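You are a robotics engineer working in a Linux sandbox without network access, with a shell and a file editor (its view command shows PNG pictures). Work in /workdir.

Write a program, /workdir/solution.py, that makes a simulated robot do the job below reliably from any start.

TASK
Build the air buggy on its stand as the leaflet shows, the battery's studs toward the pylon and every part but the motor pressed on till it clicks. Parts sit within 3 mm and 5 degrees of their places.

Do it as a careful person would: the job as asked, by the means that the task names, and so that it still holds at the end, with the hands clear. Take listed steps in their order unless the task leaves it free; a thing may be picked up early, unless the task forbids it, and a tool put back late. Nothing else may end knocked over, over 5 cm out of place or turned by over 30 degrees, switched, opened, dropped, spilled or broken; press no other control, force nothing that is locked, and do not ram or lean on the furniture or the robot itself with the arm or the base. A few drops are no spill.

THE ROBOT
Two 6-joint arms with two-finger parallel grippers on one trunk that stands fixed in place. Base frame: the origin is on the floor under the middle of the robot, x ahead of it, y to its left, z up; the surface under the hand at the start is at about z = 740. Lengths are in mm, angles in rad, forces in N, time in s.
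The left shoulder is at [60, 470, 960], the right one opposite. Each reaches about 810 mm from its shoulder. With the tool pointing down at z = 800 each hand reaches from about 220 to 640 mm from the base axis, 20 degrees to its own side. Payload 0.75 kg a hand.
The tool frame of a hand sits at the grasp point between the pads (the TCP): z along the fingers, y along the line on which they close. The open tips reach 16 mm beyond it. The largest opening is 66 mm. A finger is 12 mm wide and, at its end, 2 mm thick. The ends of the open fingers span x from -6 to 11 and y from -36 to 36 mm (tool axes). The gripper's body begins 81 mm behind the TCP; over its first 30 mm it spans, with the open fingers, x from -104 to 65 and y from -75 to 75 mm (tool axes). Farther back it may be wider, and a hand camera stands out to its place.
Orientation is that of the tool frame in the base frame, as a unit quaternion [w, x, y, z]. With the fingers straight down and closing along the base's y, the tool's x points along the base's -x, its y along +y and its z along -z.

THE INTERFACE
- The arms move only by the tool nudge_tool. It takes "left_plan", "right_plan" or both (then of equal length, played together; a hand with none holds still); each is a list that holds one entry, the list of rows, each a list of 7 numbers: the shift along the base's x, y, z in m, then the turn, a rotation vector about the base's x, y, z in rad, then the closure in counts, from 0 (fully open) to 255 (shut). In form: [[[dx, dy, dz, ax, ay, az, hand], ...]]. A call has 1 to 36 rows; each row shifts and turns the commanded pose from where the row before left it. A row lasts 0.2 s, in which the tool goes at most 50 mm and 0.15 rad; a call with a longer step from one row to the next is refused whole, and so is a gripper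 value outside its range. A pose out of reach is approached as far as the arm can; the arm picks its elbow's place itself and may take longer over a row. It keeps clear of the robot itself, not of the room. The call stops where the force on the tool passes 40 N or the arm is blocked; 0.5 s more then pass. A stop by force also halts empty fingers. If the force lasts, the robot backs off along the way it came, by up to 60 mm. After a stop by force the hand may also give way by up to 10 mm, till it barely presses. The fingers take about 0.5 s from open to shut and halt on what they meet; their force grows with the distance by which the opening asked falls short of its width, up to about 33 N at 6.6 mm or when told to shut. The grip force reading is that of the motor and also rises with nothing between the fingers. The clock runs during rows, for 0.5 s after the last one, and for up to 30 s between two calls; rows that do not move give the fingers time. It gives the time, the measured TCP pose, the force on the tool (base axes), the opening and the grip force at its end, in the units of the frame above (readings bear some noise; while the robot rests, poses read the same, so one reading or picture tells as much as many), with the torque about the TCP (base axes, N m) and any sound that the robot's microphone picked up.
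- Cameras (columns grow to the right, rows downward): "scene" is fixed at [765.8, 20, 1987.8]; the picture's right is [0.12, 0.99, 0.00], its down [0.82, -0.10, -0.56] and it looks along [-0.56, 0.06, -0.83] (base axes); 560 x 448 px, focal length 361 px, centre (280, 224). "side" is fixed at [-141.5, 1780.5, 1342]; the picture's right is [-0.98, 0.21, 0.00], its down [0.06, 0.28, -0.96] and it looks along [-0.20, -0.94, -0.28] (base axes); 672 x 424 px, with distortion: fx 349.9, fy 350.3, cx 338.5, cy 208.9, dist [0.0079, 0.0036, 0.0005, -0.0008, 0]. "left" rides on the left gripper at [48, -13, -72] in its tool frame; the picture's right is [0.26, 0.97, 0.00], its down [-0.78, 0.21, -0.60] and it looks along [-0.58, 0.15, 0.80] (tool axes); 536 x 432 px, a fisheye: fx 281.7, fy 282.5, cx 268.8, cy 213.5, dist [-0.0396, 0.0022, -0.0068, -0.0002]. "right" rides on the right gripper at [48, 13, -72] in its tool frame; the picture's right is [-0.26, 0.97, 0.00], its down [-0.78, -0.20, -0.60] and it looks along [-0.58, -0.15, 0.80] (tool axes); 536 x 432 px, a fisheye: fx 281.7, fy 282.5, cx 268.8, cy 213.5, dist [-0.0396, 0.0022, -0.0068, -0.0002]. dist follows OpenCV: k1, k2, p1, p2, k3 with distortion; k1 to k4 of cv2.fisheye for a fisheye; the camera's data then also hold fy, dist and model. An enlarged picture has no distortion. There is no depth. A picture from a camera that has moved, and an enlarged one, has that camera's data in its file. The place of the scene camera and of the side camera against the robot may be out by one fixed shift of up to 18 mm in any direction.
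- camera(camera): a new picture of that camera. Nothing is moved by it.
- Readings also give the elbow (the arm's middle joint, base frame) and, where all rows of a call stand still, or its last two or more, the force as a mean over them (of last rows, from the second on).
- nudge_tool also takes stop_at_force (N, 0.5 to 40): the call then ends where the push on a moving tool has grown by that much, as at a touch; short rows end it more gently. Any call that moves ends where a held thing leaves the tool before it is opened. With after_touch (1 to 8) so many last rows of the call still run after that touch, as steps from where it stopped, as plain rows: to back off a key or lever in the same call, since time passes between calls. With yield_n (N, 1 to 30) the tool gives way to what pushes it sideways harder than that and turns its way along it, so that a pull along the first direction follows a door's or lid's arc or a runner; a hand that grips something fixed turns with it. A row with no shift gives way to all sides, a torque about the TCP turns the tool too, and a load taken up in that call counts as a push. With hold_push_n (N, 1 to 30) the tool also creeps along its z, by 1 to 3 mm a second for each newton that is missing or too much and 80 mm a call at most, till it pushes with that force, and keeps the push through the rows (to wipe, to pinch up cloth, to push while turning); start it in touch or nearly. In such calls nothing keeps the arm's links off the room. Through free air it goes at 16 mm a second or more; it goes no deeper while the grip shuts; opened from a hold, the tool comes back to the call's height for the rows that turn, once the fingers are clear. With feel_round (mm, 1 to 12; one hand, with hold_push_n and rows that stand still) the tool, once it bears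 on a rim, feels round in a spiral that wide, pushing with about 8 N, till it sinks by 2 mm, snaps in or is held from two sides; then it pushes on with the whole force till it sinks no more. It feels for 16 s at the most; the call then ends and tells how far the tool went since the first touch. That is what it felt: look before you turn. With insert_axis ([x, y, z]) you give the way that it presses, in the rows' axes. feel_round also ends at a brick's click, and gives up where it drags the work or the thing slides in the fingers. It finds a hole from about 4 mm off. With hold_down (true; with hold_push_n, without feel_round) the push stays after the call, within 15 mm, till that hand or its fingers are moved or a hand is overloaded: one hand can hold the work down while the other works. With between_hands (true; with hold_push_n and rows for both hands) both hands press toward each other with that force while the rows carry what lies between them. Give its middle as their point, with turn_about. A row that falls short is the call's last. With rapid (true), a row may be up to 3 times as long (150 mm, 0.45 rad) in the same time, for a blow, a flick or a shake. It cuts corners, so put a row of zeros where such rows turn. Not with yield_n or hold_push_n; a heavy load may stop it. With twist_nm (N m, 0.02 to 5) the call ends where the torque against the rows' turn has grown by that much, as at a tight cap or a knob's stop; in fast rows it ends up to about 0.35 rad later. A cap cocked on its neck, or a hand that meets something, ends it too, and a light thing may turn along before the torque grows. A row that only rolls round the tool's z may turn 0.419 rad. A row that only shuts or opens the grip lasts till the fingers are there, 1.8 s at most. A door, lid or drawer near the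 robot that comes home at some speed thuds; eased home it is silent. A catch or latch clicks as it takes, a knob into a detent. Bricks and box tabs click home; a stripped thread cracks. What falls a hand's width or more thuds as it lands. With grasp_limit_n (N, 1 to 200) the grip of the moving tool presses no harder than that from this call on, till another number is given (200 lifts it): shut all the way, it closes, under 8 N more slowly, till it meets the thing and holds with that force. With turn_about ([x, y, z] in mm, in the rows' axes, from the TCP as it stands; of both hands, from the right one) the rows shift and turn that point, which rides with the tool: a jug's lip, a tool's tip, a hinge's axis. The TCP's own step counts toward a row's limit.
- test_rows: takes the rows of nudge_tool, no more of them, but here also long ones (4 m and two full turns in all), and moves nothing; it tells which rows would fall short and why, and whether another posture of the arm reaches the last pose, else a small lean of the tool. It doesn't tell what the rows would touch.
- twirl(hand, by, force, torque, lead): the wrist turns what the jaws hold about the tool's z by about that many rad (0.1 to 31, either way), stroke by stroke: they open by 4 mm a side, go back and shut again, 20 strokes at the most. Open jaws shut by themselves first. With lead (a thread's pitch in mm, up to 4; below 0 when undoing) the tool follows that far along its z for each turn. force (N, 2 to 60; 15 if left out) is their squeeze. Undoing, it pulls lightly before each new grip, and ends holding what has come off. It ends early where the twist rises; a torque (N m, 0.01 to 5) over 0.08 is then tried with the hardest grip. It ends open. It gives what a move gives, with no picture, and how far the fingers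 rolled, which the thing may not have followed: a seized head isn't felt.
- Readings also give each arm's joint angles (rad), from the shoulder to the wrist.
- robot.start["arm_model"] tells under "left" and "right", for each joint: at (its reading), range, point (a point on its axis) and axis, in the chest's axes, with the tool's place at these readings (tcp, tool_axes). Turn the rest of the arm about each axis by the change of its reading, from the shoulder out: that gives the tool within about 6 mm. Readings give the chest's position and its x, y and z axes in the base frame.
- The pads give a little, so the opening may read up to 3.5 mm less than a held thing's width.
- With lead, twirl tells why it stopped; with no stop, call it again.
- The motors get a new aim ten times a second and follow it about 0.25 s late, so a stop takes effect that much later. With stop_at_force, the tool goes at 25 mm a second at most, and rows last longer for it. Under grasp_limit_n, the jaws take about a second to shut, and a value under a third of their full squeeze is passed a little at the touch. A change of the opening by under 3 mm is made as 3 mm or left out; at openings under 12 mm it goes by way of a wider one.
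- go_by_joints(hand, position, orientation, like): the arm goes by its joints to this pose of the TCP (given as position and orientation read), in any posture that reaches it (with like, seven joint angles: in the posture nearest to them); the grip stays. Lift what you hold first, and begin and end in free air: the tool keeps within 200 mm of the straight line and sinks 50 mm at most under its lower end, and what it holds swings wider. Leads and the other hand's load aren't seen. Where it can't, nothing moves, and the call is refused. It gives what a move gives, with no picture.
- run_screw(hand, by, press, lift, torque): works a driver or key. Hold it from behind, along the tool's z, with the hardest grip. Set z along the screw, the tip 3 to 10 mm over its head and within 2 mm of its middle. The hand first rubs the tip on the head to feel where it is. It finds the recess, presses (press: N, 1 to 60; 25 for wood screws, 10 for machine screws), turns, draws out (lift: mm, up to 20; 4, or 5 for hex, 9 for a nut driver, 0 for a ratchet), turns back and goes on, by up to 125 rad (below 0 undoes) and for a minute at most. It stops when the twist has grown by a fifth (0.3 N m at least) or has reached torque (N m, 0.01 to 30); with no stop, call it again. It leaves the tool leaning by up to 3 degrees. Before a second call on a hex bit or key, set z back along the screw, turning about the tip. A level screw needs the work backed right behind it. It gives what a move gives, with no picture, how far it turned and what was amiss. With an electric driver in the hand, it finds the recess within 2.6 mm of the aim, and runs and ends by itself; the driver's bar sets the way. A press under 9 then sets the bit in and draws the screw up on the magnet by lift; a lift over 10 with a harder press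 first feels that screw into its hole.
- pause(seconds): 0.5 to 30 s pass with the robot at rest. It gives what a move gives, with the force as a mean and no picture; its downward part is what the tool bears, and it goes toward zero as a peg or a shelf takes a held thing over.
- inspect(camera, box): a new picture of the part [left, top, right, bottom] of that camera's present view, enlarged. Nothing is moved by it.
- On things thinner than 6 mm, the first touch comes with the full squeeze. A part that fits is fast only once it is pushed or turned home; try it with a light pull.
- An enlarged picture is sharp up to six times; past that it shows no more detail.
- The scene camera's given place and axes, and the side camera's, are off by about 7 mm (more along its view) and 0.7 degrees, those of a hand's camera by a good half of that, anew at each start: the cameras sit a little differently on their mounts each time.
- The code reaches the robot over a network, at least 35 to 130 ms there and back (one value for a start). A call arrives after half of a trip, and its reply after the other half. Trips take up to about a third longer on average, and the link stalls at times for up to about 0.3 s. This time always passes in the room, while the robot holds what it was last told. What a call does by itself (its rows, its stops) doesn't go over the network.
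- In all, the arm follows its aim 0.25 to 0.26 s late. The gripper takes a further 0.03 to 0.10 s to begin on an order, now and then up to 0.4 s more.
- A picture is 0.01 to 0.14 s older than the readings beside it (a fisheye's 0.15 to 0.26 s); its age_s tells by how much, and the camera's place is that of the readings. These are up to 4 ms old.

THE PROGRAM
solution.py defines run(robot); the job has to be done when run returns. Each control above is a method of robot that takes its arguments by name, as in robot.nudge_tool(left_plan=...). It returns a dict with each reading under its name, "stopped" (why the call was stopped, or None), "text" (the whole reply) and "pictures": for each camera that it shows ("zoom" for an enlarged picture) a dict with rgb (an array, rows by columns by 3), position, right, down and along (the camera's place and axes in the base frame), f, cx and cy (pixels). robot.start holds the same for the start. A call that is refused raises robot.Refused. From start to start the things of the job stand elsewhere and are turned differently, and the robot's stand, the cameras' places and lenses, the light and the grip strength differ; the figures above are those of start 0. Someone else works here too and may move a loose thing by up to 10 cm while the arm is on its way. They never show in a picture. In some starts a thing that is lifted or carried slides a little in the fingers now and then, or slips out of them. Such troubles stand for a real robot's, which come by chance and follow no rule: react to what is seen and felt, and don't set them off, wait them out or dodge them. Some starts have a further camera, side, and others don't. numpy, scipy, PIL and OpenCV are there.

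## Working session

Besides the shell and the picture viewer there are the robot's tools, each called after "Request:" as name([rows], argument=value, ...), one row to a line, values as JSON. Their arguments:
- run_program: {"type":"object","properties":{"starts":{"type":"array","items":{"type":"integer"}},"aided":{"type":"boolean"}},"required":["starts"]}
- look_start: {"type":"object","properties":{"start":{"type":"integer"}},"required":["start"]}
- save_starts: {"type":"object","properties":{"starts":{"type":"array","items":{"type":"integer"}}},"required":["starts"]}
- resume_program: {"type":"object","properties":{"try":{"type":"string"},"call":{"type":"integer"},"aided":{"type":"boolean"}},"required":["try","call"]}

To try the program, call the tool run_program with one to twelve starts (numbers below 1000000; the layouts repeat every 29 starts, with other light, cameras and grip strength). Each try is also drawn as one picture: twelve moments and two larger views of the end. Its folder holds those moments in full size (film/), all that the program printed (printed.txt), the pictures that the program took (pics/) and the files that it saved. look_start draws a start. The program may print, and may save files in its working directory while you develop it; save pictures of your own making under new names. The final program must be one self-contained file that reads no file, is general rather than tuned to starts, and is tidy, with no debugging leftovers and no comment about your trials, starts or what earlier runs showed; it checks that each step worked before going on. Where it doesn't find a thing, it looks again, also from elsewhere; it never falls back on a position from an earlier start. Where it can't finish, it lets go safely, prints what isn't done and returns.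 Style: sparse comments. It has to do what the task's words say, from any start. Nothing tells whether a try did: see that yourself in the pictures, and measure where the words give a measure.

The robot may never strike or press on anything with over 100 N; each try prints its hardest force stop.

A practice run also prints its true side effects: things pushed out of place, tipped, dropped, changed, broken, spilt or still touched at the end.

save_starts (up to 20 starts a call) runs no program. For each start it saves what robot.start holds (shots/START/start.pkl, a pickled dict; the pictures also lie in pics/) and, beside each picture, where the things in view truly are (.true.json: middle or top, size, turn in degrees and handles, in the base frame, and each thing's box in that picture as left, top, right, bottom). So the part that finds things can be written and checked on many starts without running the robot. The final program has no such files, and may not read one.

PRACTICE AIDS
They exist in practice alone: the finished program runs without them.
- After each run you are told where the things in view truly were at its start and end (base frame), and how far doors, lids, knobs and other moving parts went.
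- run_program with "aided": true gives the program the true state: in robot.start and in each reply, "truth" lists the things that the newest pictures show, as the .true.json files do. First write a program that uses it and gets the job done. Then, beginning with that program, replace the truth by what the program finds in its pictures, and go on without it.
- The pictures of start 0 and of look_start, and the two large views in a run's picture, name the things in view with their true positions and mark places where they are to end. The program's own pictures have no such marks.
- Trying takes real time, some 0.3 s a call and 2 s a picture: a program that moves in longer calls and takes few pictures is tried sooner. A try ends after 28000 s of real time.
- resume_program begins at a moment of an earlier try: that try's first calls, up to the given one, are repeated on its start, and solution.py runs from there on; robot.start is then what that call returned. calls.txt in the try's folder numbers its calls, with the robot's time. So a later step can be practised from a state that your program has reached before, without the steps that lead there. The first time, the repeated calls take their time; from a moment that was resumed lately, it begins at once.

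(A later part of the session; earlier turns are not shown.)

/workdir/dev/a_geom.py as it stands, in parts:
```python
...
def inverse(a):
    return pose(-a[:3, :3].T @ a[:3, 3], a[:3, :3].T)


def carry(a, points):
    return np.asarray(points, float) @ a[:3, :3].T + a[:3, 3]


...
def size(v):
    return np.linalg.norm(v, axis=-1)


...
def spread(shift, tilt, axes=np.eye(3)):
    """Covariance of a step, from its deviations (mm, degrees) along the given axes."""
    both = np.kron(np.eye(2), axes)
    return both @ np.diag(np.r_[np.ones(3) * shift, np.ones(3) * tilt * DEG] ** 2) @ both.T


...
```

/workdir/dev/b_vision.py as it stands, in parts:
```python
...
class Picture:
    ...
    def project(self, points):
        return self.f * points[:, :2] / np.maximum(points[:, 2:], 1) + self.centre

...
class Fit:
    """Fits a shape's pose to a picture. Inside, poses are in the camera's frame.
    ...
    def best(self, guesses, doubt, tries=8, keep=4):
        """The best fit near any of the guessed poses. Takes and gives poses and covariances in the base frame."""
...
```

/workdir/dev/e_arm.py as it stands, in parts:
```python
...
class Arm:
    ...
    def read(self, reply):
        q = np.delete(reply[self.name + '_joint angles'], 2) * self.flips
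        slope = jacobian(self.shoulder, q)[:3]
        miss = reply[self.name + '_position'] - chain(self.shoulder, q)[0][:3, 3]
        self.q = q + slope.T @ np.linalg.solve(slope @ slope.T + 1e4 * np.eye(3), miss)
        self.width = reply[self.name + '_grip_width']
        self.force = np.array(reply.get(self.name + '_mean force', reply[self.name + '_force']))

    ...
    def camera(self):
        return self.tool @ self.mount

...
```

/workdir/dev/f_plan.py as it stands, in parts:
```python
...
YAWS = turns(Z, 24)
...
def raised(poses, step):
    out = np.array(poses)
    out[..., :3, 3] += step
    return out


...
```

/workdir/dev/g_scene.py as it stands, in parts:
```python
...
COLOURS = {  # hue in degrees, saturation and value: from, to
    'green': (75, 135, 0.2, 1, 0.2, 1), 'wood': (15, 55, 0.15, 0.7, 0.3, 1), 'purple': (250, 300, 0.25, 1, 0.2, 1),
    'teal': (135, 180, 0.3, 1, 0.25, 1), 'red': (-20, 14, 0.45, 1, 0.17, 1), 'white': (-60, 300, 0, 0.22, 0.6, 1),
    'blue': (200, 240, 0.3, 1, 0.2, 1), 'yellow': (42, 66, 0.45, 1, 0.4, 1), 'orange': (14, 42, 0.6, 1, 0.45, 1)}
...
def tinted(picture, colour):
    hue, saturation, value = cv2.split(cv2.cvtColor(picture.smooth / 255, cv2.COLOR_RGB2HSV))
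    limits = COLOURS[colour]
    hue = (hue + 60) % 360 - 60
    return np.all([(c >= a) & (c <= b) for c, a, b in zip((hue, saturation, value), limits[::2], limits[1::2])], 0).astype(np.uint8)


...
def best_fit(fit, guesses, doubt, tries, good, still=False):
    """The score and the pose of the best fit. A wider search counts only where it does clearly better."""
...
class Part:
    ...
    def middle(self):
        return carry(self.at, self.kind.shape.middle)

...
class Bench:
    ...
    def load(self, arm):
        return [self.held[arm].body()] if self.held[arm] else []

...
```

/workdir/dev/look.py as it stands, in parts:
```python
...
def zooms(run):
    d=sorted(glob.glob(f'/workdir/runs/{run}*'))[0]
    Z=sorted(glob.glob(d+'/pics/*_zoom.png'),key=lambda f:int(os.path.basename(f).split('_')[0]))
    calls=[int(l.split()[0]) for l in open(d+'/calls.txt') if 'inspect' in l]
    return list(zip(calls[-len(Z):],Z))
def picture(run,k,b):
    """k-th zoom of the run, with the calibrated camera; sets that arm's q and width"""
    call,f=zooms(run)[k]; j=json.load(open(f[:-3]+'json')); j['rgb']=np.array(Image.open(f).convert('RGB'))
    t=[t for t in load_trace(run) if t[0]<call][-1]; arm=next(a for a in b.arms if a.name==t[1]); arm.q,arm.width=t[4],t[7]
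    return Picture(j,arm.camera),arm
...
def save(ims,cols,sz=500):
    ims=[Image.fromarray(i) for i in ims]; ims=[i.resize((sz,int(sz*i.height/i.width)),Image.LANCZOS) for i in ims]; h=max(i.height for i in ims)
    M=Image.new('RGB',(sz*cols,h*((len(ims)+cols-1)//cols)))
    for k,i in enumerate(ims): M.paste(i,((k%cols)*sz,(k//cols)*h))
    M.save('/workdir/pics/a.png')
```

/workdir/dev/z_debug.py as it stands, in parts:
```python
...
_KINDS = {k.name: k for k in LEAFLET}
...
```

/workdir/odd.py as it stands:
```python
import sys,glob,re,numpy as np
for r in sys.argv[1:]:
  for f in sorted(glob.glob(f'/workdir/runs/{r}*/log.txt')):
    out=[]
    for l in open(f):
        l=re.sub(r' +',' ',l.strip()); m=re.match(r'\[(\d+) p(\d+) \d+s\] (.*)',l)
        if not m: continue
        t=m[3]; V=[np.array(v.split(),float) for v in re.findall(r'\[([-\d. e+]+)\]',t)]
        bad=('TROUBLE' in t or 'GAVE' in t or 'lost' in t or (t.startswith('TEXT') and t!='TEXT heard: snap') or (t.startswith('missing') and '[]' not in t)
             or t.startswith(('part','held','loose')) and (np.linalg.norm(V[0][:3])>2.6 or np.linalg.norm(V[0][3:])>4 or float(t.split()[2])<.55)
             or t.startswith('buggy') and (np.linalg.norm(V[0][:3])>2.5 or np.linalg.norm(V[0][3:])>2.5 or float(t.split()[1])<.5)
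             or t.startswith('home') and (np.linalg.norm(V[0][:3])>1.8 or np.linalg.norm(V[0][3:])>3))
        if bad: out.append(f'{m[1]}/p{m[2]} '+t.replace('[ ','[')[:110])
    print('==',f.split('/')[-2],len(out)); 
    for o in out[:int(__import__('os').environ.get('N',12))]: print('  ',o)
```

```bash
cd /workdir; grep -h -m3 -E "(try|found) bumper" runs/034_start*/log.txt | cut -c1-120 | head -40; grep -E "try|found" runs/034_start45/log.txt | head -30 | cut -c1-120; cat sheet.py
```

```text
[138 p72 141s] try bumper 0 24 0.57 [286.02 248.08 764.58] [-0.01  0.06  1.  ]
[144 p75 146s] try bumper 0 24 0.48 [597.97 180.97 738.9 ] [0.01 0.07 1.  ]
[159 p94 169s] try bumper 0 24 0.89 [ 313.33 -219.4   764.6 ] [-0.   -0.01  1.  ]
[137 p72 155s] try bumper 0 24 0.67 [281.78 204.22 757.74] [ 0.09 -0.38  0.92]
[137 p72 155s] found bumper 0.67 [281.78 204.22 757.74] [ 0.09 -0.38  0.92]
[705 p212 847s] try bumper 0 24 0.52 [286.32 203.12 763.97] [ 0.   -0.13  0.99]
[144 p90 179s] try bumper 0 24 0.51 [288.27 263.55 764.14] [0.   0.05 1.  ]
[146 p93 181s] try bumper 0 24 0.46 [623.27 148.1  739.81] [-0.   -0.02  1.  ]
[154 p105 194s] try bumper 0 24 0.47 [627.66 208.28 738.29] [-0.   -0.01  1.  ]
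[146 p75 182s] try bumper 0 24 0.69 [286.58 304.47 758.99] [-0.    0.37  0.93]
[146 p75 182s] found bumper 0.69 [286.58 304.47 758.99] [-0.    0.37  0.93]
[658 p205 789s] try bumper 0 24 0.72 [286.81 305.88 761.56] [-0.01 -0.26  0.97]
[134 p72 142s] try bumper 0 24 0.67 [286.59 151.84 758.31] [-0.08  0.37  0.92]
[134 p72 142s] found bumper 0.67 [286.59 151.84 758.31] [-0.08  0.37  0.92]
[645 p228 718s] try bumper 0 24 0.63 [290.16 156.83 751.72] [0.   0.14 0.99]
[133 p72 137s] try bumper 0 24 0.51 [338.57 109.98 763.59] [-0.06  0.02  1.  ]
[143 p93 148s] try bumper 0 24 0.51 [704.4   23.92 731.1 ] [ 0.05 -0.35  0.93]
[158 p112 171s] try bumper 0 24 0.88 [ 374.43 -358.99  763.8 ] [ 0.01 -0.01  1.  ]
[137 p72 159s] try bumper 0 24 0.64 [280.47 166.22 753.85] [-0.01  0.38  0.93]
[137 p72 159s] found bumper 0.64 [280.47 166.22 753.85] [-0.01  0.38  0.93]
[645 p216 768s] try bumper 0 24 0.66 [285.79 161.04 743.93] [ 0.01 -0.13  0.99]
[140 p81 174s] try bumper 0 24 0.54 [289.6  253.07 764.04] [ 0.02 -0.05  1.  ]
[142 p84 178s] try bumper 0 24 0.44 [587.27 182.52 779.22] [-0.08 -0.16  0.98]
[144 p87 181s] try bumper 0 24 0.44 [641.96 126.31 737.53] [-0.02  0.08  1.  ]
[138 p61 164s] try bumper 0 24 0.54 [295.87 252.67 764.35] [-0.    0.05  1.  ]
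[144 p64 170s] try bumper 0 24 0.59 [610.13 201.58 739.39] [-0.    0.21  0.98]
[144 p64 170s] found bumper 0.59 [610.13 201.58 739.39] [-0.    0.21  0.98]
[177 p84 219s] try bumper 0 24 0.51 [294.53 152.51 764.33] [ 0.02 -0.07  1.  ]
[187 p105 231s] try bumper 0 24 0.48 [647.14  82.25 737.28] [-0.05  0.27  0.96]
[202 p124 245s] try bumper 0 24 0.91 [ 320.48 -317.27  764.21] [ 0.02 -0.01  1.  ]
[134 p72 156s] try bumper 0 24 0.48 [283.16 310.72 767.44] [-0.   -0.01  1.  ]
[140 p75 162s] try bumper 0 24 0.56 [682.67 232.19 738.77] [-0.03 -0.01  1.  ]
[155 p94 188s] try bumper 0 24 0.86 [ 314.07 -168.55  765.98] [ 0. -0.  1.]
[134 p73 160s] try bumper 0 24 0.51 [346.09 258.26 768.44] [ 0.01 -0.02  1.  ]
[136 p76 164s] try bumper 0 24 0.58 [686.45 143.73 743.5 ] [-0.   -0.02  1.  ]
[136 p76 164s] found bumper 0.58 [686.45 143.73 743.5 ] [-0.   -0.02  1.  ]
[124 p25 125s] try wheel 0 24 0.75 [396.27 173.08 786.85] [-0. -0.  1.]
[124 p28 126s] try switch 0 24 0.26 [389.26 175.07 775.87] [0.   0.04 1.  ]
[124 p31 126s] try motor 0 24 0.23 [390.52 172.21 779.84] [0.05 0.   1.  ]
[124 p34 127s] try beacon 0 24 0.16 [391.52 164.89 776.12] [-0. -0.  1.]
[124 p34 127s] found wheel 0.75 [396.27 173.08 786.85] [-0. -0.  1.]
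[126 p36 128s] try wheel 0 24 0.84 [395.46  97.06 786.6 ] [-0. -0.  1.]
[126 p39 129s] try switch 0 24 0.23 [388.3  101.35 776.08] [-0.   -0.04  1.  ]
[126 p42 129s] try motor 0 24 0.27 [389.8  100.38 779.49] [-0.05  0.    1.  ]
[126 p45 129s] try beacon 0 24 0.13 [390.79  89.5  776.29] [ 0. -0.  1.]
[126 p45 129s] found wheel 0.84 [395.46  97.06 786.6 ] [-0. -0.  1.]
[128 p47 133s] try wheel 0 24 0.83 [334.31 173.41 786.66] [0. 0. 1.]
[128 p50 133s] try switch 0 24 0.20 [337.   171.62 776.15] [-0.01  0.02  1.  ]
[128 p53 134s] try motor 0 24 0.26 [331.45 181.56 780.13] [-0.01  0.04  1.  ]
[128 p56 135s] try beacon 0 24 0.17 [336.07 187.21 776.1 ] [ 0.   -0.02  1.  ]
[128 p56 135s] found wheel 0.83 [334.31 173.41 786.66] [0. 0. 1.]
[130 p58 136s] try wheel 0 24 0.85 [333.78  97.46 786.18] [ 0.   -0.01  1.  ]
[130 p61 137s] try switch 0 24 0.21 [335.62  93.98 776.3 ] [ 0.01 -0.    1.  ]
[130 p64 138s] try motor 0 24 0.24 [332.35  98.99 779.81] [-0.   -0.02  1.  ]
[130 p67 138s] try beacon 0 24 0.16 [336.47 108.75 775.4 ] [0.   0.01 1.  ]
[130 p67 138s] found wheel 0.85 [333.78  97.46 786.18] [ 0.   -0.01  1.  ]
[132 p69 140s] try cab 0 24 0.87 [499.82 134.82 765.79] [0.01 0.   1.  ]
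[132 p69 140s] found cab 0.87 [499.82 134.82 765.79] [0.01 0.   1.  ]
[134 p72 142s] try bumper 0 24 0.67 [286.59 151.84 758.31] [-0.08  0.37  0.92]
[134 p72 142s] found bumper 0.67 [286.59 151.84 758.31] [-0.08  0.37  0.92]
[140 p75 148s] try switch 0 24 0.23 [685.59  -4.61 751.39] [0.   0.01 1.  ]
[140 p78 148s] try motor 0 24 0.33 [679.24  -8.6  756.76] [ 0.   -0.01  1.  ]
[140 p81 149s] try beacon 0 24 0.32 [671.07   3.63 747.99] [ 0.01 -0.03  1.  ]
[142 p84 151s] try switch 0 24 0.26 [692.52 -70.58 754.33] [ 0.01 -0.    1.  ]
[142 p87 152s] try motor 0 24 0.27 [674.91 -58.74 756.34] [-0.   -0.01  1.  ]
[142 p90 154s] try beacon 0 24 0.36 [661.73 -41.12 749.57] [-0.01 -0.01  1.  ]
import sys,glob
from PIL import Image
# sheet.py run cols size idx...   (idx: n or a-b, or a file name)
d=sorted(glob.glob(f'/workdir/runs/{sys.argv[1]}*'))[0]; cols=int(sys.argv[2]); sz=int(sys.argv[3]); F=[]
for a in sys.argv[4:]:
    if a[0].isdigit() and '.' not in a:
        lo,hi=(a.split('-')*2)[:2]; F+=[f'{d}/f{i:03d}.jpg' for i in range(int(lo),int(hi)+1)]
    else: F+=sorted(glob.glob(f'{d}/{a}'))
ims=[Image.open(f).convert('RGB') for f in F if glob.glob(f)]; ims=[i.resize((sz,int(sz*i.height/i.width)),Image.LANCZOS) for i in ims]; h=max(i.height for i in ims)
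M=Image.new('RGB',(sz*cols,h*((len(ims)+cols-1)//cols)))
for k,i in enumerate(ims): M.paste(i,((k%cols)*sz,(k//cols)*h))
M.save('/workdir/pics/a.png')
```

```bash
cd /workdir; python - <<'E'
from PIL import Image
F=['runs/034_start45/f071.jpg','runs/034_start44/f074.jpg','runs/034_start51/f063.jpg','runs/034_start54/f075.jpg','runs/034_start38/f093.jpg','runs/034_start38/f074.jpg']
M=Image.new('RGB',(1200,800))
for k,f in enumerate(F): M.paste(Image.open(f).resize((400,400)),((k%3)*400,(k//3)*400))
M.save('pics/a.png')
E
cat dev/b_vision.py
```

```text
# ---------------------------------------------------------------- pictures

class Picture:
    """An enlarged, undistorted picture with its edge strength by direction."""

    def __init__(self, data, camera=np.eye(4)):
        self.camera = camera
        self.rgb, self.f, self.centre = data['rgb'], data['f'], np.array([data['cx'], data['cy']]) - 0.5
        self.limit = np.array(self.rgb.shape[1::-1])
        self.smooth = cv2.GaussianBlur(self.rgb.astype(np.float32), (0, 0), 0.9)
        gx, gy = (cv2.Sobel(self.smooth, -1, *order, scale=1 / 8) for order in ((1, 0), (0, 1)))
        self.tensor = np.dstack([(gx * gx).sum(2), (gx * gy).sum(2), (gy * gy).sum(2)])
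        light = cv2.GaussianBlur(self.smooth.mean(2), (0, 0), 3)
        self.floor = 0.9 + 0.016 * light + 0.8 * np.sqrt(np.median(self.tensor[..., 0] + self.tensor[..., 2]))
        self.maps = {}

    def halved(self):
        cx, cy = (self.centre + 0.5) / 2
        rgb = cv2.resize(self.rgb, None, fx=0.5, fy=0.5, interpolation=cv2.INTER_AREA)
        return Picture(dict(rgb=rgb, f=self.f / 2, cx=cx, cy=cy), self.camera)

    def project(self, points):
        return self.f * points[:, :2] / np.maximum(points[:, 2:], 1) + self.centre

    def ray(self, pixel):
        return unit(np.r_[(pixel - self.centre) / self.f, 1])

    def inside(self, pixels, border=4):
        return ((pixels > border) & (pixels < self.limit - 1 - border)).all(-1)

    def shows(self, points):
        """Whether the body that the points span may be in view."""
        low, high = (edge * points[:, 2:] / self.f for edge in (-self.centre, self.limit - self.centre))
        return not ((points[:, :2] < low).all(0).any() or (points[:, :2] > high).all(0).any())

    @staticmethod
    def strength(tensor, nx, ny, floor):
        across = tensor[..., 0] * nx * nx + 2 * tensor[..., 1] * nx * ny + tensor[..., 2] * ny * ny
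        along = tensor[..., 0] + tensor[..., 2] - across
        clean = np.maximum(np.sqrt(np.abs(across)) - 1.5 * np.sqrt(np.abs(along)), 0) / floor
        return np.sqrt(np.abs(across)), clean ** 2 / (1 + clean ** 2)

    def edges_near(self, pixels, normals, reach):
        """For each pixel the offset along its normal to the likeliest edge, and how sure that edge is."""
        steps = np.arange(-np.ceil(reach) - 1, np.ceil(reach) + 1.1, 0.5)
        grid = (pixels[:, None] + steps[:, None] * normals[:, None]).astype(np.float32)
        tensor, floor = (cv2.remap(m, grid, None, cv2.INTER_LINEAR, borderMode=cv2.BORDER_REPLICATE)
                         for m in (self.tensor, self.floor))
        raw, sure = self.strength(tensor, normals[:, :1], normals[:, 1:], floor)
        before, here, after = raw[:, :-4], raw[:, 2:-2], raw[:, 4:]
        peak = (here >= raw[:, 1:-3]) & (here > raw[:, 3:-1]) & (here > before) & (here > after)
        best = (peak * sure[:, 2:-2] * np.exp(-(steps[2:-2] / reach) ** 2 * 1.5)).argmax(1)
        pick = np.arange(len(pixels)), best
        fine = 0.5 * (after[pick] - before[pick]) / np.maximum(2 * here[pick] - before[pick] - after[pick], 1e-6)
        return steps[2:-2][best] + np.clip(fine, -0.6, 0.6), (peak * sure[:, 2:-2])[pick]

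    def votes(self, pixels, normals, weights, reach, cell):
        """Mean edge support of the pixels for each shift by whole cells within the reach."""
        if cell not in self.maps:
            angles = np.arange(12) * np.pi / 12
            maps = [self.strength(self.tensor, np.float32(np.cos(a)), np.float32(np.sin(a)), self.floor)[1] for a in angles]
            self.maps[cell] = np.stack([cv2.GaussianBlur(cv2.dilate(m, np.ones((cell | 1, cell | 1))), (0, 0), 0.5 * cell)
                                        [::cell, ::cell] for m in maps])
        n = int(np.ceil(reach / cell))
        windows = np.lib.stride_tricks.sliding_window_view(
            np.pad(self.maps[cell], ((0, 0), (n, n + 1), (n, n + 1))), (2 * n + 1, 2 * n + 1), axis=(1, 2))
        way = np.round(np.arctan2(normals[:, 1], normals[:, 0]) * 12 / np.pi).astype(int) % 12
        u, v = np.round(pixels / cell).astype(int).T
        return np.tensordot(weights / weights.sum(), windows[way, v, u], 1), np.arange(-n, n + 1) * cell


class Fit:
    """Fits a shape's pose to a picture. Inside, poses are in the camera's frame.

    screens are (shape, pose) pairs that may hide it; riders are shapes that hide it and move with it.
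    A pose in which less than `least` mm of edges show scores lower for it.
    """

    def __init__(self, picture, shape, screens=(), riders=(), least=0):
        self.picture, self.shape, self.riders, self.least = picture, shape, riders, least
        self.screens = [(solid, inverse(at) @ picture.camera) for s, at in screens for solid in s.solids
                        if picture.shows(carry(inverse(picture.camera) @ at, solid.points))]
        self.middles = np.array([carry(inverse(back), solid.middle) for solid, back in self.screens])
        self.radii = np.array([solid.radius for solid, _ in self.screens])

    def samples(self, at):
        eye = inverse(at)[:3, 3]
        index = self.shape.seen(eye)
        for shape in self.riders:
            index = index[~shape.hides(self.shape.at[index], eye)]
        if self.screens:
            middle = carry(at, self.shape.middle)
            along = (self.middles @ middle / (middle @ middle)).clip(0, 1)
            for k in np.flatnonzero(size(self.middles - along[:, None] * middle) < self.radii + self.shape.radius):
                solid, back = self.screens[k]
                index = index[~solid.blocks(carry(back @ at, self.shape.at[index]), back[:3, 3])]
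        return index

    def trace(self, at, index):
        points = carry(at, self.shape.at[index])
        pixels = self.picture.project(points)
        run = self.picture.project(points + self.shape.run[index] @ at[:3, :3].T) - pixels
        keep = self.picture.inside(pixels) & (points[:, 2] > 15)
        return points[keep], pixels[keep], unit(run[keep, ::-1] * [1, -1]), size(run[keep])

    def length(self, at):
        """How many mm of edges show in this pose of the base frame."""
        at = inverse(self.picture.camera) @ at
        return self.trace(at, self.samples(at))[3].sum() * size(at[:3, 3]) / self.picture.f

    def slide(self, at, index, reach):
        """The edge support after the best of the sideways shifts up to the reach (mm), and that pose."""
        points, pixels, normals, length = self.trace(at, index)
        if len(points) < 12:
            return 0, at
        scale = self.picture.f / np.median(points[:, 2])
        reach = max(reach * scale, 4)
        thin = slice(None, None, len(points) // 300 + 1)
        votes, shifts = self.picture.votes(pixels[thin], normals[thin], length[thin], reach, 2 if reach < 25 else 4 if reach < 60 else 6)
        votes = votes * (1 - 0.1 * (shifts[:, None] ** 2 + shifts ** 2) / reach ** 2)
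        v, u = np.unravel_index(votes.argmax(), votes.shape)
        return votes.max() * length.sum() / max(length.sum(), self.least * scale), shifted(at, np.array([shifts[u], shifts[v], 0]) / scale)

    def equations(self, at, index, reach):
        points, pixels, normals, length = self.trace(at, index)
        if not len(points):
            return np.zeros((0, 6)), length, length, length
        offset, sure = self.picture.edges_near(pixels, normals, reach)
        slope = np.c_[normals, -(normals * points[:, :2]).sum(1) / points[:, 2]] * (self.picture.f / points[:, 2:])
        return np.c_[slope, np.cross(points - at[:3, 3], slope)], offset, sure, length

    def refine(self, at, prior, doubt, reaches=(9, 7, 5, 4, 3, 2.5, 2, 2)):
        """Returns the share of the edges that the picture bears out, the pose and its covariance."""
        belief = np.linalg.inv(doubt)
        for k, reach in enumerate(reaches):
            if k % 4 == 0:
                index = self.samples(at)
            slope, offset, sure, length = self.equations(at, index, reach)
            step, pull = np.zeros(6), gap(at, prior)
            for _ in range(3):
                weight = sure * length / 25 / (1 + ((offset - slope @ step) / (0.3 * reach)) ** 2) ** 2
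                firm = belief + slope.T @ (slope * weight[:, None])
                step = np.linalg.solve(firm, belief @ pull + slope.T @ (weight * offset))
            at = shifted(at, step)
        support = (length * np.minimum(2 * sure, 1) * np.exp(-((offset - slope @ step) / 1.4) ** 2)).sum()
        return support / (max(length.sum(), self.least * self.picture.f / size(at[:3, 3])) + 60), at, np.linalg.inv(firm)

    def best(self, guesses, doubt, tries=8, keep=4):
        """The best fit near any of the guessed poses. Takes and gives poses and covariances in the base frame."""
        camera = self.picture.camera
        axes = np.kron(np.eye(2), camera[:3, :3])
        doubt = axes.T @ doubt @ axes
        reach = 2.5 * np.sqrt(np.diag(doubt)[:2].max())
        draws = np.random.default_rng(0).normal(size=(tries, 6)) @ np.linalg.cholesky(doubt).T
        draws[0], starts = 0, []
        for prior in inverse(camera) @ np.reshape(guesses, (-1, 4, 4)):
            index, ray = self.samples(prior), unit(prior[:3, 3])
            starts += [(*self.slide(shifted(prior, np.r_[ray * (ray @ d[:3]), d[3:]]), index, reach), prior) for d in draws]
        fits = []
        for _, at, prior in sorted(starts, key=lambda s: -s[0])[:keep]:
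            score, at, covariance = self.refine(at, prior, doubt)
            fits.append((score - 0.002 * gap(prior, at) @ np.linalg.solve(doubt, gap(prior, at)), at, prior))
        _, at, prior = max(fits, key=lambda f: f[0])
        score, at, covariance = self.refine(at, prior, doubt, (5, 3, 2, 2))
        shown(self, at, score)  #dev
        return score, camera @ at, axes @ covariance @ axes.T
```

View /workdir/pics/a.png

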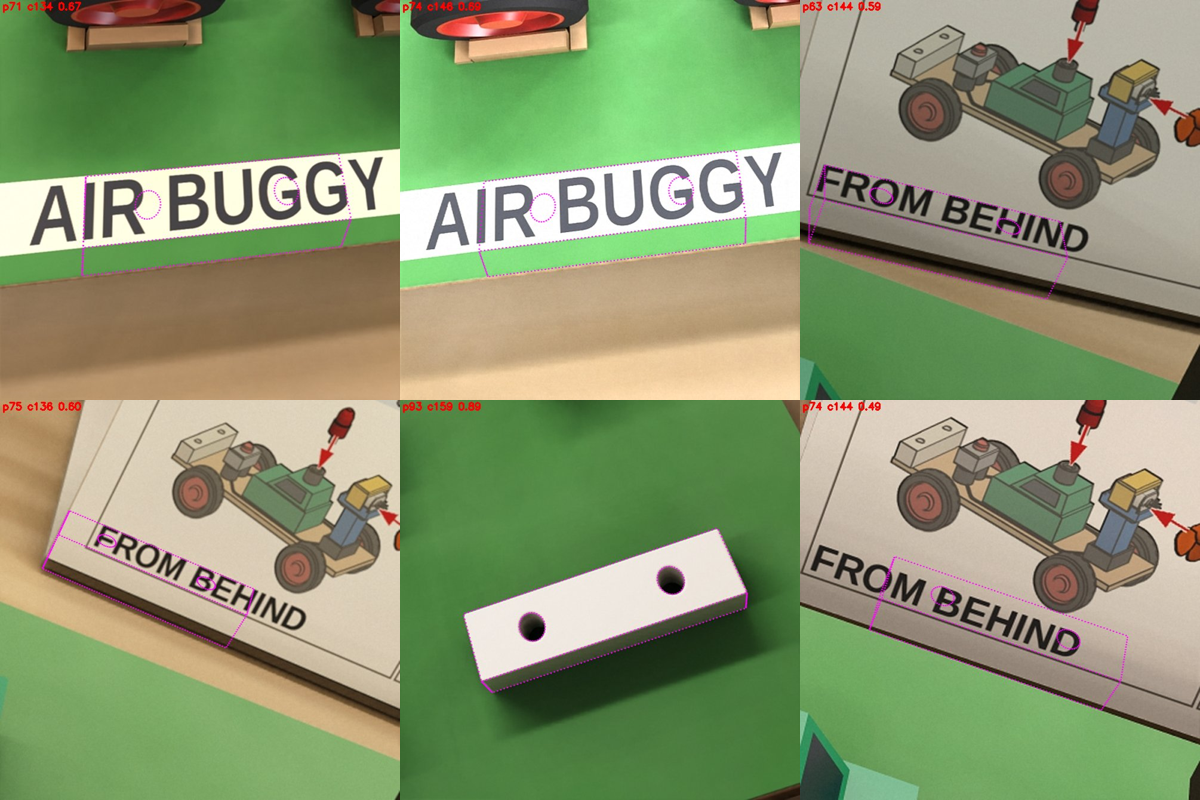

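```bash
cd /workdir; N=6 python odd.py 034_start38 034_start41 034_start47 034_start50 034_start52 034_start53; grep -h -E "TEXT|TROUBLE" runs/034_start*/log.txt | grep -v "heard: snap$" | sed 's/^\[[^]]*\] //' | cut -c1-150 | sort | uniq -c | sort -rn | head -20; sed -n 100,208p dev/a_geom.py
```

```text
== 034_start38 2
   363/p132 TROUBLE the wheel did not go home
   475/p146 part wheel 0.83 [1.24 0.93 3.52 1.34 -2.22 -0.57]
== 034_start41 2
   364/p165 TROUBLE the wheel did not go home
   928/p294 part propeller 0.68 [-0.04 -0.15 0.17 -0.74 9.69 -0.31]
== 034_start47 3
   273/p134 TROUBLE the right arm finds no free way
   420/p157 part wheel 0.84 [4.26 2.03 0.23 -0.15 0.45 0.22]
   950/p281 TROUBLE the propeller did not go home
== 034_start50 1
   413/p157 part wheel 0.86 [-7.03 0.27 1.11 -0.17 0.77 -2.95]
== 034_start52 0
== 034_start53 0
     34 TROUBLE the left hand has no room to hold the work
     15 TROUBLE the fingers missed the bumper
      7 TROUBLE the bumper is not where it was
      2 TROUBLE the wheel did not go home
      2 TROUBLE the left arm was stopped: stopped in row 1 (left hand): the force on the tool passed its limit at 40 N (the readings are from after the stop);
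      1 TROUBLE the right arm finds no free way
      1 TROUBLE the propeller did not go home
      1 TROUBLE the left arm fell short
      1 TROUBLE the cab is not where it was
      1 TEXT stops so far: 2, the hardest at 40 N | stopped in row 1 (left hand): the force on the tool passed its limit at 40 N (the readings are from after 
      1 TEXT stops so far: 1, the hardest at 40 N | stopped in row 1 (left hand): the force on the tool passed its limit at 40 N (the readings are from after 
      1 TEXT left hand out of reach, approached as far as the arm can: row 20 (row 20: the arm would meet the robot's body; short by 4.0 mm and 0.035 rad) | s
                      if i < j and normals[i] @ normals[j] < 0.9999]

    def distance(self, points):
        return (points @ self.planes[:, :3].T + self.planes[:, 3]).max(1)

    def blocks(self, points, eye):
        """Which of the sight lines from the points to the eye pass through the piece."""
        rays, out = eye - points, np.zeros(len(points), bool)
        along = np.clip(((self.middle - points) * rays).sum(1) / (rays * rays).sum(1), 0, 1)
        near = size(points + along[:, None] * rays - self.middle) < self.radius
        if near.any():
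            slope = rays[near] @ self.planes[:, :3].T + 1e-9
            cut = -(points[near] @ self.planes[:, :3].T + self.planes[:, 3] + 0.04) / slope
            out[near] = np.where(slope < 0, cut, 0).max(1).clip(0) < np.where(slope > 0, cut, 1).min(1).clip(None, 1)
        return out


def corners(xs, ys, zs):
    return list(itertools.product(*[(-v, v) if np.isscalar(v) else v for v in (xs, ys, zs)]))


def block(xs, ys, zs, plain=False):
    return Solid(corners(xs, ys, zs), plain)


def bevelled(x, y, low, high, bevel):
    return Solid(corners(x, y, (low, high - bevel)) + corners(x - bevel, y - bevel, [high]))


def ring(radius, height, at=(0, 0), axis=2, sides=32):
    angle = np.arange(sides) * 2 * np.pi / sides
    points = np.c_[at[0] + radius * np.cos(angle), at[1] + radius * np.sin(angle)]
    return np.insert(points, axis, height, axis=1)


def lathe(profile, at=(0, 0), axis=2, sides=32, **looks):
    return Solid(np.vstack([ring(r, h, at, axis, sides) for r, h in profile]), **looks)


def walls(axis, outer, thick, half, low, high, chamfer, middle=0):
    """Two facing walls across the x or y axis, with their inner top edges chamfered."""
    inner = outer - thick
    section = [(outer, low), (outer, high), (inner + chamfer, high), (inner, high - chamfer), (inner, low)]
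    return [Solid(np.array([(s * a, b, z) if axis == 0 else (b, s * a, z) for a, z in section for b in (-half, half)]) + middle * Y)
            for s in (-1, 1)]


def frame(x, y, thick, *heights):
    return walls(0, x, thick, y, *heights) + walls(1, y, thick, x, *heights)


class Shape:
    """Convex solids and closed outlines drawn on them, with points sampled along all their edges."""

    def __init__(self, solids, outlines=(), pitch=0.8):
        self.solids, self.outlines = solids, outlines
        self.points = np.vstack([s.points for s in solids])
        self.low, self.high = self.points.min(0), self.points.max(0)
        self.middle, self.radius = (self.low + self.high) / 2, size(self.high - self.low) / 2
        edges = [(*e, -1 if s.dull else 0.88) for s in solids if not s.plain for e in s.edges]
        for line, normal in outlines:
            line = np.asarray(line, float)
            edges += [(a, b, normal, normal, 2) for a, b in zip(line, np.roll(line, -1, 0))]
        rows = []
        for a, b, n1, n2, sharp in edges:
            n = max(1, round(size(b - a) / pitch))
            rows += [np.r_[a + (b - a) * (i + 0.5) / n, (b - a) / n, n1, n2, sharp] for i in range(n)]
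        rows = np.reshape(rows, (-1, 13))
        rows = rows[(rows[:, 12] > 1) | ~self.seam(rows)]
        self.at, self.run, self.left, self.right = (rows[:, i:i + 3] for i in (0, 3, 6, 9))
        self.crease = (self.left * self.right).sum(1) < rows[:, 12]
        skin = np.vstack([np.linspace(a, b, int(size(b - a) / max(2, size(b - a) / 12)) + 2) for s in solids for a, b, *_ in s.edges])
        self.skin = skin[np.unique((skin / 1.5).round(), axis=0, return_index=True)[1]]

    def distance(self, points):
        return np.min([s.distance(points) for s in self.solids], axis=0)

    def nearest(self, points, limit):
        """The least distance of the points from the shape, or the limit."""
        points = points[((points > self.low - limit) & (points < self.high + limit)).all(1)]
        for solid in self.solids if len(points) else ():
            near = points[((points > solid.low - limit) & (points < solid.high + limit)).all(1)]
            limit = min(limit, solid.distance(near).min()) if len(near) else limit
        return limit

    def seam(self, rows):
        """Edge samples that are buried, or where the face goes on in a neighbouring solid."""
        at, run = rows[:, :3], unit(rows[:, 3:6])
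        out = self.distance(at) < -0.02
        for mine, other in ((rows[:, 6:9], rows[:, 9:12]), (rows[:, 9:12], rows[:, 6:9])):
            onward = np.cross(run, mine)
            beyond = at + 0.1 * onward * np.sign((onward * other).sum(1))[:, None]
            out |= ((self.distance(beyond - 0.01 * mine) < 0) & (self.distance(beyond + 0.01 * mine) > 0)
                    & (self.distance(at + 0.03 * unit(mine + other)) > 0))
        return out

    def hides(self, points, eye):
        out = np.zeros(len(points), bool)
        for solid in self.solids:
            out[~out] = solid.blocks(points[~out], eye)
        return out

    def seen(self, eye):
        """The edge samples that show from the eye, as creases or as the outline."""
        a, b = ((eye - self.at) * self.left).sum(1) > 0, ((eye - self.at) * self.right).sum(1) > 0
        index = np.flatnonzero(np.where(self.crease, a | b, a != b))
        return index[~self.hides(self.at[index], eye)]
```

```bash
cd /workdir; show(){ awk -v a=$2 -v b=$3 '{n=substr($1,2)+0} n>=a&&n<=b' runs/034_start$1/log.txt | grep -v chain | sed -E 's/ +/ /g; s/\[ /[/g; s/ [0-9]+s\]/]/' | cut -c1-130; }; show 38 325 375; echo; show 41 340 366; echo; show 47 920 985
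```

```text
[325 p125] shut 40.30 42 [-0.79 -0.27 0.42 -0.03 0.06 -0.1 ]
[329 p126] part wheel 0.81 [0.55 -0.03 0.21 0.13 -0.18 0.03]
[329 p126] hub 1.00 92.13 97.53 0.94 0.79 True
[329 p126] plan wheel 6.04
[329 p126] do lS30
[329 p126] detour left 5 [np.float64(14.095997696482911), np.float64(4.558314091814222)]
[333 p127] buggy 0.79 [-0.38 -0.14 -0.13 0.03 -0.09 -0.58]
[335 p129] part wheel 0.77 [0.07 -0.03 -0.08 -0.02 0.04 -0.03]
[335 p129] hub 1.00 46.31 48.59 0.95 0.79 True
[351 p129] steady right 15.00 [-1.11 -0.07 1.31 -0.27 0.16 -0.21] [-0.8 -0.1 26.5]
[353 p130] buggy 0.76 [0.24 -0.17 -0.22 0.06 -0.15 -0.66]
[355 p132] part wheel 0.75 [-0.07 0.02 0.07 0.02 0.16 -0.01]
[355 p132] hub 1.00 43.95 48.53 0.91 0.80 True
[356 p132] in 13.91 [0.01 0.44 1.16] [-0.03 0.02 0.07] [0.2 3.4 2.6]
[357 p132] in 13.92 [0. 0.32 1.16] [-0.07 0.01 0.05] [-2.4 3.8 3.1]
[358 p132] in 13.96 [0. 0.33 1.17] [-0.09 -0.06 0.14] [-1.3 2.2 1.3]
[359 p132] in 13.77 [-0.02 -0.89 0.99] [-0.22 -0.16 -0.21] [-1.3 2.9 1.4]
[363 p132] TROUBLE the wheel did not go home
[368 p132] plan wheel 9.81
[368 p132] do lS30
[373 p133] buggy 0.80 [0.06 -0.24 -0.1 -0.01 -0.12 -0.72]
[375 p135] part wheel 0.80 [0.01 0. 0.01 -0. -0.08 0.01]
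[375 p135] hub 1.00 46.63 49.34 0.95 0.80 False

[340 p160] buggy 0.65 [-0.11 0.25 0.07 -0.11 -0.21 -1.59]
[342 p162] part wheel 0.70 [-0.02 -0. -0. -0. 0.14 0.03]
[342 p162] hub 1.00 40.33 44.11 0.91 0.97 True
[352 p162] steady right 30.00 [-1.15 -2.31 -0.02 -0.32 -0.04 0.03] [-4.6 -5.2 23.9]
[354 p163] buggy 0.60 [-0.07 0.19 -0.25 -0.21 -0.34 -1.68]
[356 p165] part wheel 0.72 [-0.07 -0. 0.02 0. 0.21 0.02]
[356 p165] hub 1.00 44.64 48.41 0.92 0.97 True
[357 p165] in 16.27 [0.03 0.92 0.71] [-0.19 -0.01 0.18] [-1.1 -2. 4. ]
[358 p165] in 16.18 [0.03 0.92 0.71] [-0.14 0. 0.15] [-0.7 0.1 3.5]
[359 p165] in 15.90 [0.01 0.45 0.78] [-0.02 0.06 -0.07] [-2.6 4.2 2.9]
[360 p165] in 15.81 [0.01 0.44 0.88] [-0.02 0.06 -0.07] [-2. 2.7 2.8]
[364 p165] TROUBLE the wheel did not go home

[923 p278] steady right 15.00 [-0.18 -0.27 0.86 -0.36 -0.16 0.26] [-1.2 -0.5 25.1]
[925 p279] buggy 0.62 [0.53 0.25 0.8 -0.12 0.46 -0.74]
[927 p281] part propeller 0.74 [0.09 -0.03 -0.01 0.04 -0.07 0.21]
[928 p281] in 11.20 [0.08 -0. -0.41] [-0.17 -0.04 -0.34] [-3.1 1.3 1.4]
[929 p281] in 10.13 [-0.35 -0. -1.3 ] [0.1 -0.03 -0.11] [-5.1 3.6 2.8]
[930 p281] in 8.81 [0.99 -0.01 0.11] [0.03 0.26 0.09] [-4.7 3.7 2.4]
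[931 p281] in 8.79 [0.73 -0.01 0.21] [0.03 0.01 -0. ] [-4.2 2.1 1.6]
[932 p281] in 8.12 [-0.26 0.01 0.89] [0.07 -0.01 -0.09] [-5.6 4.2 2.1]
[933 p281] in 8.48 [0.41 0. 1.68] [-0.18 -0.05 0.14] [-4.4 3.7 1.4]
[934 p281] in 8.39 [0.44 0. 1.36] [-0.11 -0.15 0.17] [-3.7 2.8 2.5]
[935 p281] in 7.79 [-1.01 0. -1.61] [0.32 -0.01 0.32] [-4.1 1.6 2. ]
[936 p281] in 7.36 [-2.22 0.01 -1.95] [0.49 0.04 -0.03] [1.4 -0.8 0.9]
[937 p281] in 7.21 [-2.17 0.02 0.18] [0.02 0.02 -0.22] [1.2 -0.6 0.9]
[938 p281] in 7.16 [-1.92 0.02 0.61] [-0.07 0.02 -0.24] [-2.6 2.4 2.1]
[939 p281] in 6.92 [-0.99 0.01 0.08] [0.08 -0.23 -0.07] [-4.4 5.4 1.3]
[940 p281] in 6.94 [-1.16 0.01 0.17] [0.08 -0.06 -0.04] [-2.7 3.5 2.7]
[941 p281] bear 4 6.60 [-2. 0.02 0.17] [-0.15 0.09 -0.23] [-2.3 7.5 2.2]
[942 p281] bear 7 6.40 [-1.83 0.02 0.15] [-0.11 0.43 -0.1 ] [-3.6 10.7 2.7]
[943 p281] bear 10 6.10 [-1.51 0.01 0.05] [-0.11 0.44 -0.06] [-1.5 12.4 2.4]
[944 p281] bear 13 5.81 [-1.35 0.01 0.17] [-0.16 0.47 -0.08] [-0.5 16.2 2.3]
[945 p281] bear 16 5.66 [-1.39 0.01 0.42] [-0.29 0.28 -0.16] [-2. 17.8 3.1]
[946 p281] seated 0 6.55 [-2.87 0.03 1.22] [-0.46 0.15 -0.22] [-1.3 0.8 -1. ]
[950 p281] TROUBLE the propeller did not go home
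[955 p281] plan propeller 5.84
[955 p281] do lS70
[960 p282] buggy 0.60 [0.73 0.07 1.3 -0.12 0.47 -0.49]
[962 p284] part propeller 0.78 [-0.05 0.13 0.66 -2.95 -0.25 -0.03]
[970 p284] steady right 15.00 [-0.46 -0.25 1.26 -0.16 -0.18 0.08] [-0.9 -1.6 29.5]
[972 p285] buggy 0.60 [1.15 0.09 0.91 -0.21 0.59 -0.54]
[974 p287] part propeller 0.78 [0.01 0.01 0.01 -0.01 0.02 0.02]
[975 p287] in 11.07 [0.72 -0. 0.34] [-0.12 -0.15 -0.12] [-4. 2.8 0.8]
[976 p287] in 9.37 [-1.9 -0. -2.18] [-0.04 0.24 -0.1 ] [-4.9 2.6 2. ]
[977 p287] in 7.73 [-1.34 -0.01 -2.57] [0.38 0.46 -0.08] [-0.8 1.2 1. ]
[978 p287] in 7.38 [-1.53 -0. -1.3 ] [0.28 0.24 -0.16] [-2.9 2.8 1.1]
[979 p287] in 6.39 [-1.34 0. -0.79] [0.12 0.42 -0.2 ] [-2.5 1.4 1.5]
[980 p287] in 4.90 [1.24 -0.01 0.17] [-0.33 -0.18 0.05] [-5.3 2.7 2.1]
[981 p287] bear 4 2.49 [2.07 -0.01 -0.03] [-0.26 -0.19 -0.17] [-0.1 4.9 1.6]
[982 p287] bear 7 0.59 [2.12 -0.01 -0.17] [-0.18 -0.23 -0.26] [-3. 9.3 1.6]
[983 p287] TEXT heard: snap
[983 p287] bear 10 -0.92 [2.14 -0.02 -0.58] [-0.15 0.05 -0.19] [-2.3 11.9 1.9]
[984 p287] seated 1 -0.62 [1. -0.01 0.03] [-0.16 0.35 0.09] [-0.3 2. -0.3]
```

```bash
cd /workdir/dev; cat > /tmp/col.py <<'E'
exec(open('/workdir/dev/look.py').read())
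import re
def note(*a): pass
def cover(picture,shape,at):
    mask=np.zeros(picture.limit[::-1],np.uint8)
    for solid in shape.solids:
        points=carry(inverse(picture.camera)@at,solid.points)
        if points[:,2].min()>2: cv2.fillConvexPoly(mask,cv2.convexHull(picture.project(points).clip(-2e4,2e4).astype(np.int32)),1)
    return mask
out=[]
for run in sys.argv[1:]:
    d=f'/workdir/runs/{run}'; ck=min(int(f[2:-4]) for f in os.listdir(d) if f.startswith('ck')); b=load(f'{run}:{ck}')
    Zs=zooms(run); calls={}
    for l in open(d+'/log.txt'):
        m=re.match(r'\[(\d+) p\d+ \d+s\] try (\w+) 0 \d+ ([\d.]+) \[(.*?)\]',l)
        if m and int(m[1])<=ck: calls.setdefault(int(m[1]),[]).append((m[2],float(m[3]),np.array(m[4].split(),float)))
    for c,tries in calls.items():
        k=max(i for i,(cc,_) in enumerate(Zs) if cc<=c); p,arm=picture(run,k,b)
        name,score,pos=max(tries,key=lambda t:t[1]); kind=_KINDS[name]
        if score<.42: continue
        g=raised(YAWS@kind.stored,0*Z); g[:,:3,3]=pos
        f=Fit(p,kind.shape,[],[kind.holder] if kind.holder else [],5*kind.shape.radius)
        s,at=best_fit(f,f.best(g,spread((2,2,1.5),(1.5,1.5,6)),1,6)[1],spread(1.5,2.5),8,.66)
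        m=cover(p,kind.shape,at); t=tinted(p,kind.colour); px=p.f/size(at[:3,3]-p.camera[:3,3])
        dist=cv2.distanceTransform(1-m,cv2.DIST_L2,3)/px; ring=(dist>1)&(dist<7)
        true=min(size(q.middle()-carry(at,kind.shape.middle)) for q in b.loose if q.kind is kind)<8 and not (name=='bumper' and at[1,3]>b.stand[1,3])
        out.append((name,true,score,s,t[m>0].mean(),(t[ring].sum()/max(t[m>0].sum(),1)),carry(at,kind.shape.points)[:,2].min()-b.floor,run[-2:]))
for o in sorted(out): print(o[0],int(o[1]),*[f'{x:.2f}' for x in o[2:-1]],o[-1])
E
(python /tmp/col.py 034_start38 034_start40 034_start41 034_start44 034_start45 034_start47 > /tmp/c1.txt 2>&1 &); python /tmp/col.py 034_start48 034_start50 034_start51 034_start52 034_start53 034_start54 > /tmp/c2.txt 2>&1; sleep 15; python - <<'E'
import numpy as np,collections
D=collections.defaultdict(list)
for f in ('/tmp/c1.txt','/tmp/c2.txt'):
    for l in open(f):
        w=l.split()
        try: D[w[0],w[1]].append([float(x) for x in w[2:7]])
        except Exception: print(l)
np.set_printoptions(precision=2,suppress=True)
for k in sorted(D):
    a=np.array(D[k]); print(k,len(a),'min',a.min(0),'max',a.max(0))
print(np.array(D['bumper','0']))
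E
```

```text
('battery', '1') 12 min [ 0.78  0.78  0.09  0.   -2.19] max [0.91 0.91 0.92 0.   0.16]
('beacon', '0') 1 min [  0.45   0.45   0.46   0.   -24.21] max [  0.45   0.45   0.46   0.   -24.21]
('beacon', '1') 12 min [0.77 0.77 0.5  0.   0.61] max [0.81 0.8  0.82 0.   1.64]
('bumper', '0') 23 min [  0.44   0.44   0.     0.18 -36.95] max [  0.69   0.7    0.81 747.62  15.28]
('bumper', '1') 6 min [ 0.86  0.86  0.75  0.   -1.85] max [0.91 0.91 0.84 0.   0.54]
('cab', '1') 12 min [ 0.79  0.79  0.34  0.   -1.72] max [0.88 0.88 0.79 0.   0.84]
('clamp', '1') 12 min [ 0.77  0.77  0.65  0.   -0.51] max [0.92 0.91 0.92 0.   1.65]
('motor', '0') 1 min [  0.42   0.29   0.3    0.04 -15.1 ] max [  0.42   0.29   0.3    0.04 -15.1 ]
('motor', '1') 12 min [0.67 0.67 0.1  0.   5.74] max [0.77 0.76 0.25 0.   8.09]
('propeller', '0') 1 min [ 0.85  0.85  0.93  0.02 12.28] max [ 0.85  0.85  0.93  0.02 12.28]
('propeller', '1') 11 min [ 0.83  0.83  0.63  0.01 11.18] max [ 0.89  0.89  0.98  0.04 13.96]
('pylon', '1') 12 min [ 0.69  0.61  0.56  0.   -2.23] max [ 0.77  0.77  0.84  0.   -0.03]
('switch', '1') 12 min [0.83 0.83 0.16 0.   0.87] max [0.93 0.93 0.18 0.   3.42]
('wheel', '1') 48 min [ 0.75  0.75  0.07  0.   -0.72] max [0.85 0.85 0.34 0.   1.73]
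[[  0.46   0.46   0.81   0.58 -24.13]
 [  0.47   0.47   0.73   0.59 -25.76]
 [  0.48   0.48   0.46   0.83 -27.21]
 [  0.51   0.51   0.41   0.53   0.12]
 [  0.51   0.51   0.   747.62 -36.95]
 [  0.51   0.53   0.43   0.49  -1.8 ]
 [  0.57   0.57   0.42   0.48  -1.16]
 [  0.67   0.65   0.45   0.19 -11.31]
 [  0.67   0.66   0.46   0.18 -10.05]
 [  0.69   0.7    0.52   0.18 -10.56]
 [  0.44   0.44   0.39   1.06 -26.48]
 [  0.44   0.5    0.29   1.37  15.28]
 [  0.48   0.48   0.41   0.54   0.2 ]
 [  0.48   0.48   0.35   1.2  -31.5 ]
 [  0.51   0.5    0.43   0.5   -1.53]
 [  0.51   0.52   0.4    0.5    0.35]
 [  0.52   0.5    0.79   0.56 -25.54]
 [  0.54   0.53   0.37   0.49   0.52]
 [  0.54   0.55   0.42   0.49  -0.68]
 [  0.56   0.56   0.64   0.7  -29.46]
 [  0.58   0.58   0.58   0.73 -24.54]
 [  0.59   0.61   0.09   3.65 -26.55]
 [  0.64   0.64   0.48   0.2   -8.82]]
```

```bash
cd /workdir/dev; cat > /tmp/col2.py <<'E'
exec(open('/workdir/dev/look.py').read())
import re
def note(*a): pass
def cover(picture,shape,at):
    mask=np.zeros(picture.limit[::-1],np.uint8)
    for solid in shape.solids:
        points=carry(inverse(picture.camera)@at,solid.points)
        if points[:,2].min()>2: cv2.fillConvexPoly(mask,cv2.convexHull(picture.project(points).clip(-2e4,2e4).astype(np.int32)),1)
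    return mask
import collections
D=collections.defaultdict(list); ims=collections.defaultdict(list)
for d in sorted(glob.glob('/workdir/runs/03[14]_start*')):
    run=os.path.basename(d); ck=min(int(f[2:-4]) for f in os.listdir(d) if f.startswith('ck')); b=load(f'{run}:{ck}')
    Zs=zooms(run); tr=load_trace(run); load_trace0=load_trace; load_trace=lambda r:tr
    for l in open(d+'/log.txt'):
        m=re.match(r'\[(\d+) p\d+ \d+s\] found (\w+) ([\d.]+) \[(.*?)\]',l)
        if m and int(m[1])<=ck and float(m[3])>.66:
            k=max(i for i,(cc,_) in enumerate(Zs) if cc<=int(m[1])); p,arm=picture(run,k,b); pos=np.array(m[4].split(),float)
            q=min(b.loose,key=lambda q:size(q.at[:3,3]-pos))
            if q.kind.name=='bumper' and float(m[3])<.8: continue
            mk=cv2.erode(cover(p,q.kind.shape,q.at),np.ones((5,5)))>0
            h,s,v=cv2.split(cv2.cvtColor(p.smooth/255,cv2.COLOR_RGB2HSV)); h=(h+60)%360-60
            lim=COLOURS[q.kind.colour]; near=mk&(np.abs((h-(lim[0]+lim[1])/2+180)%360-180)<(lim[1]-lim[0])/2+25)&((s>.12)|(q.kind.name=='bumper'))&(v>.1)
            if near.sum()>50: D[q.kind.name].append([np.median(h[near]),np.median(s[near]),np.median(v[near]),tinted(p,q.kind.colour)[mk].mean()]); ims[q.kind.name].append((D[q.kind.name][-1][3],p.rgb))
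            g=tinted(p,'green')>0
            if g.sum()>999: D['green'].append([np.median(h[g]),np.median(s[g]),np.median(v[g]),0])
    load_trace=load_trace0
for k,a in D.items(): a=np.array(a); print(k,len(a),COLOURS.get(k) or COLOURS[_KINDS[k].colour],a.min(0),np.median(a,0),a.max(0))
save([min(v,key=lambda t:t[0])[1] for v in ims.values()],5,240)
E
python /tmp/col2.py
```

```text
wheel 95 (-20, 14, 0.45, 1, 0.17, 1) [3.8  0.18 0.16 0.07] [8.69 0.7  0.31 0.24] [34.69  0.88  0.85  0.35]
green 301 (75, 135, 0.2, 1, 0.2, 1) [92.42  0.35  0.39  0.  ] [108.45   0.47   0.61   0.  ] [130.85   0.57   0.86   0.  ]
cab 24 (135, 180, 0.3, 1, 0.25, 1) [134.42   0.52   0.2    0.35] [139.92   0.6    0.35   0.59] [150.9    0.71   0.51   0.79]
battery 24 (250, 300, 0.25, 1, 0.2, 1) [-53.74   0.25   0.67   0.09] [277.2    0.33   0.81   0.75] [294.28   0.41   0.99   0.94]
switch 24 (-20, 14, 0.45, 1, 0.17, 1) [0.92 0.2  0.66 0.17] [3.62 0.6  0.87 0.18] [25.99  0.64  0.99  0.19]
beacon 24 (-20, 14, 0.45, 1, 0.17, 1) [6.59 0.78 0.28 0.54] [9.8  0.8  0.53 0.7 ] [11.71  0.85  0.69  0.87]
motor 20 (-20, 14, 0.45, 1, 0.17, 1) [3.73 0.48 0.28 0.09] [9.46 0.73 0.54 0.14] [22.21  0.79  0.79  0.27]
bumper 18 (-60, 300, 0, 0.22, 0.6, 1) [30.74  0.    0.79  0.77] [44.61  0.06  0.94  0.8 ] [164.59   0.14   1.     0.87]
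pylon 24 (200, 240, 0.3, 1, 0.2, 1) [212.7    0.52   0.23   0.51] [217.29   0.62   0.32   0.78] [219.91   0.75   0.51   0.92]
clamp 24 (42, 66, 0.45, 1, 0.4, 1) [44.37  0.36  0.74  0.34] [56.78  0.55  0.99  0.75] [59.9   0.64  1.    0.99]
propeller 24 (14, 42, 0.6, 1, 0.45, 1) [23.31  0.6   0.72  0.27] [30.24  0.78  0.97  0.8 ] [45.85  0.84  1.    1.  ]
```

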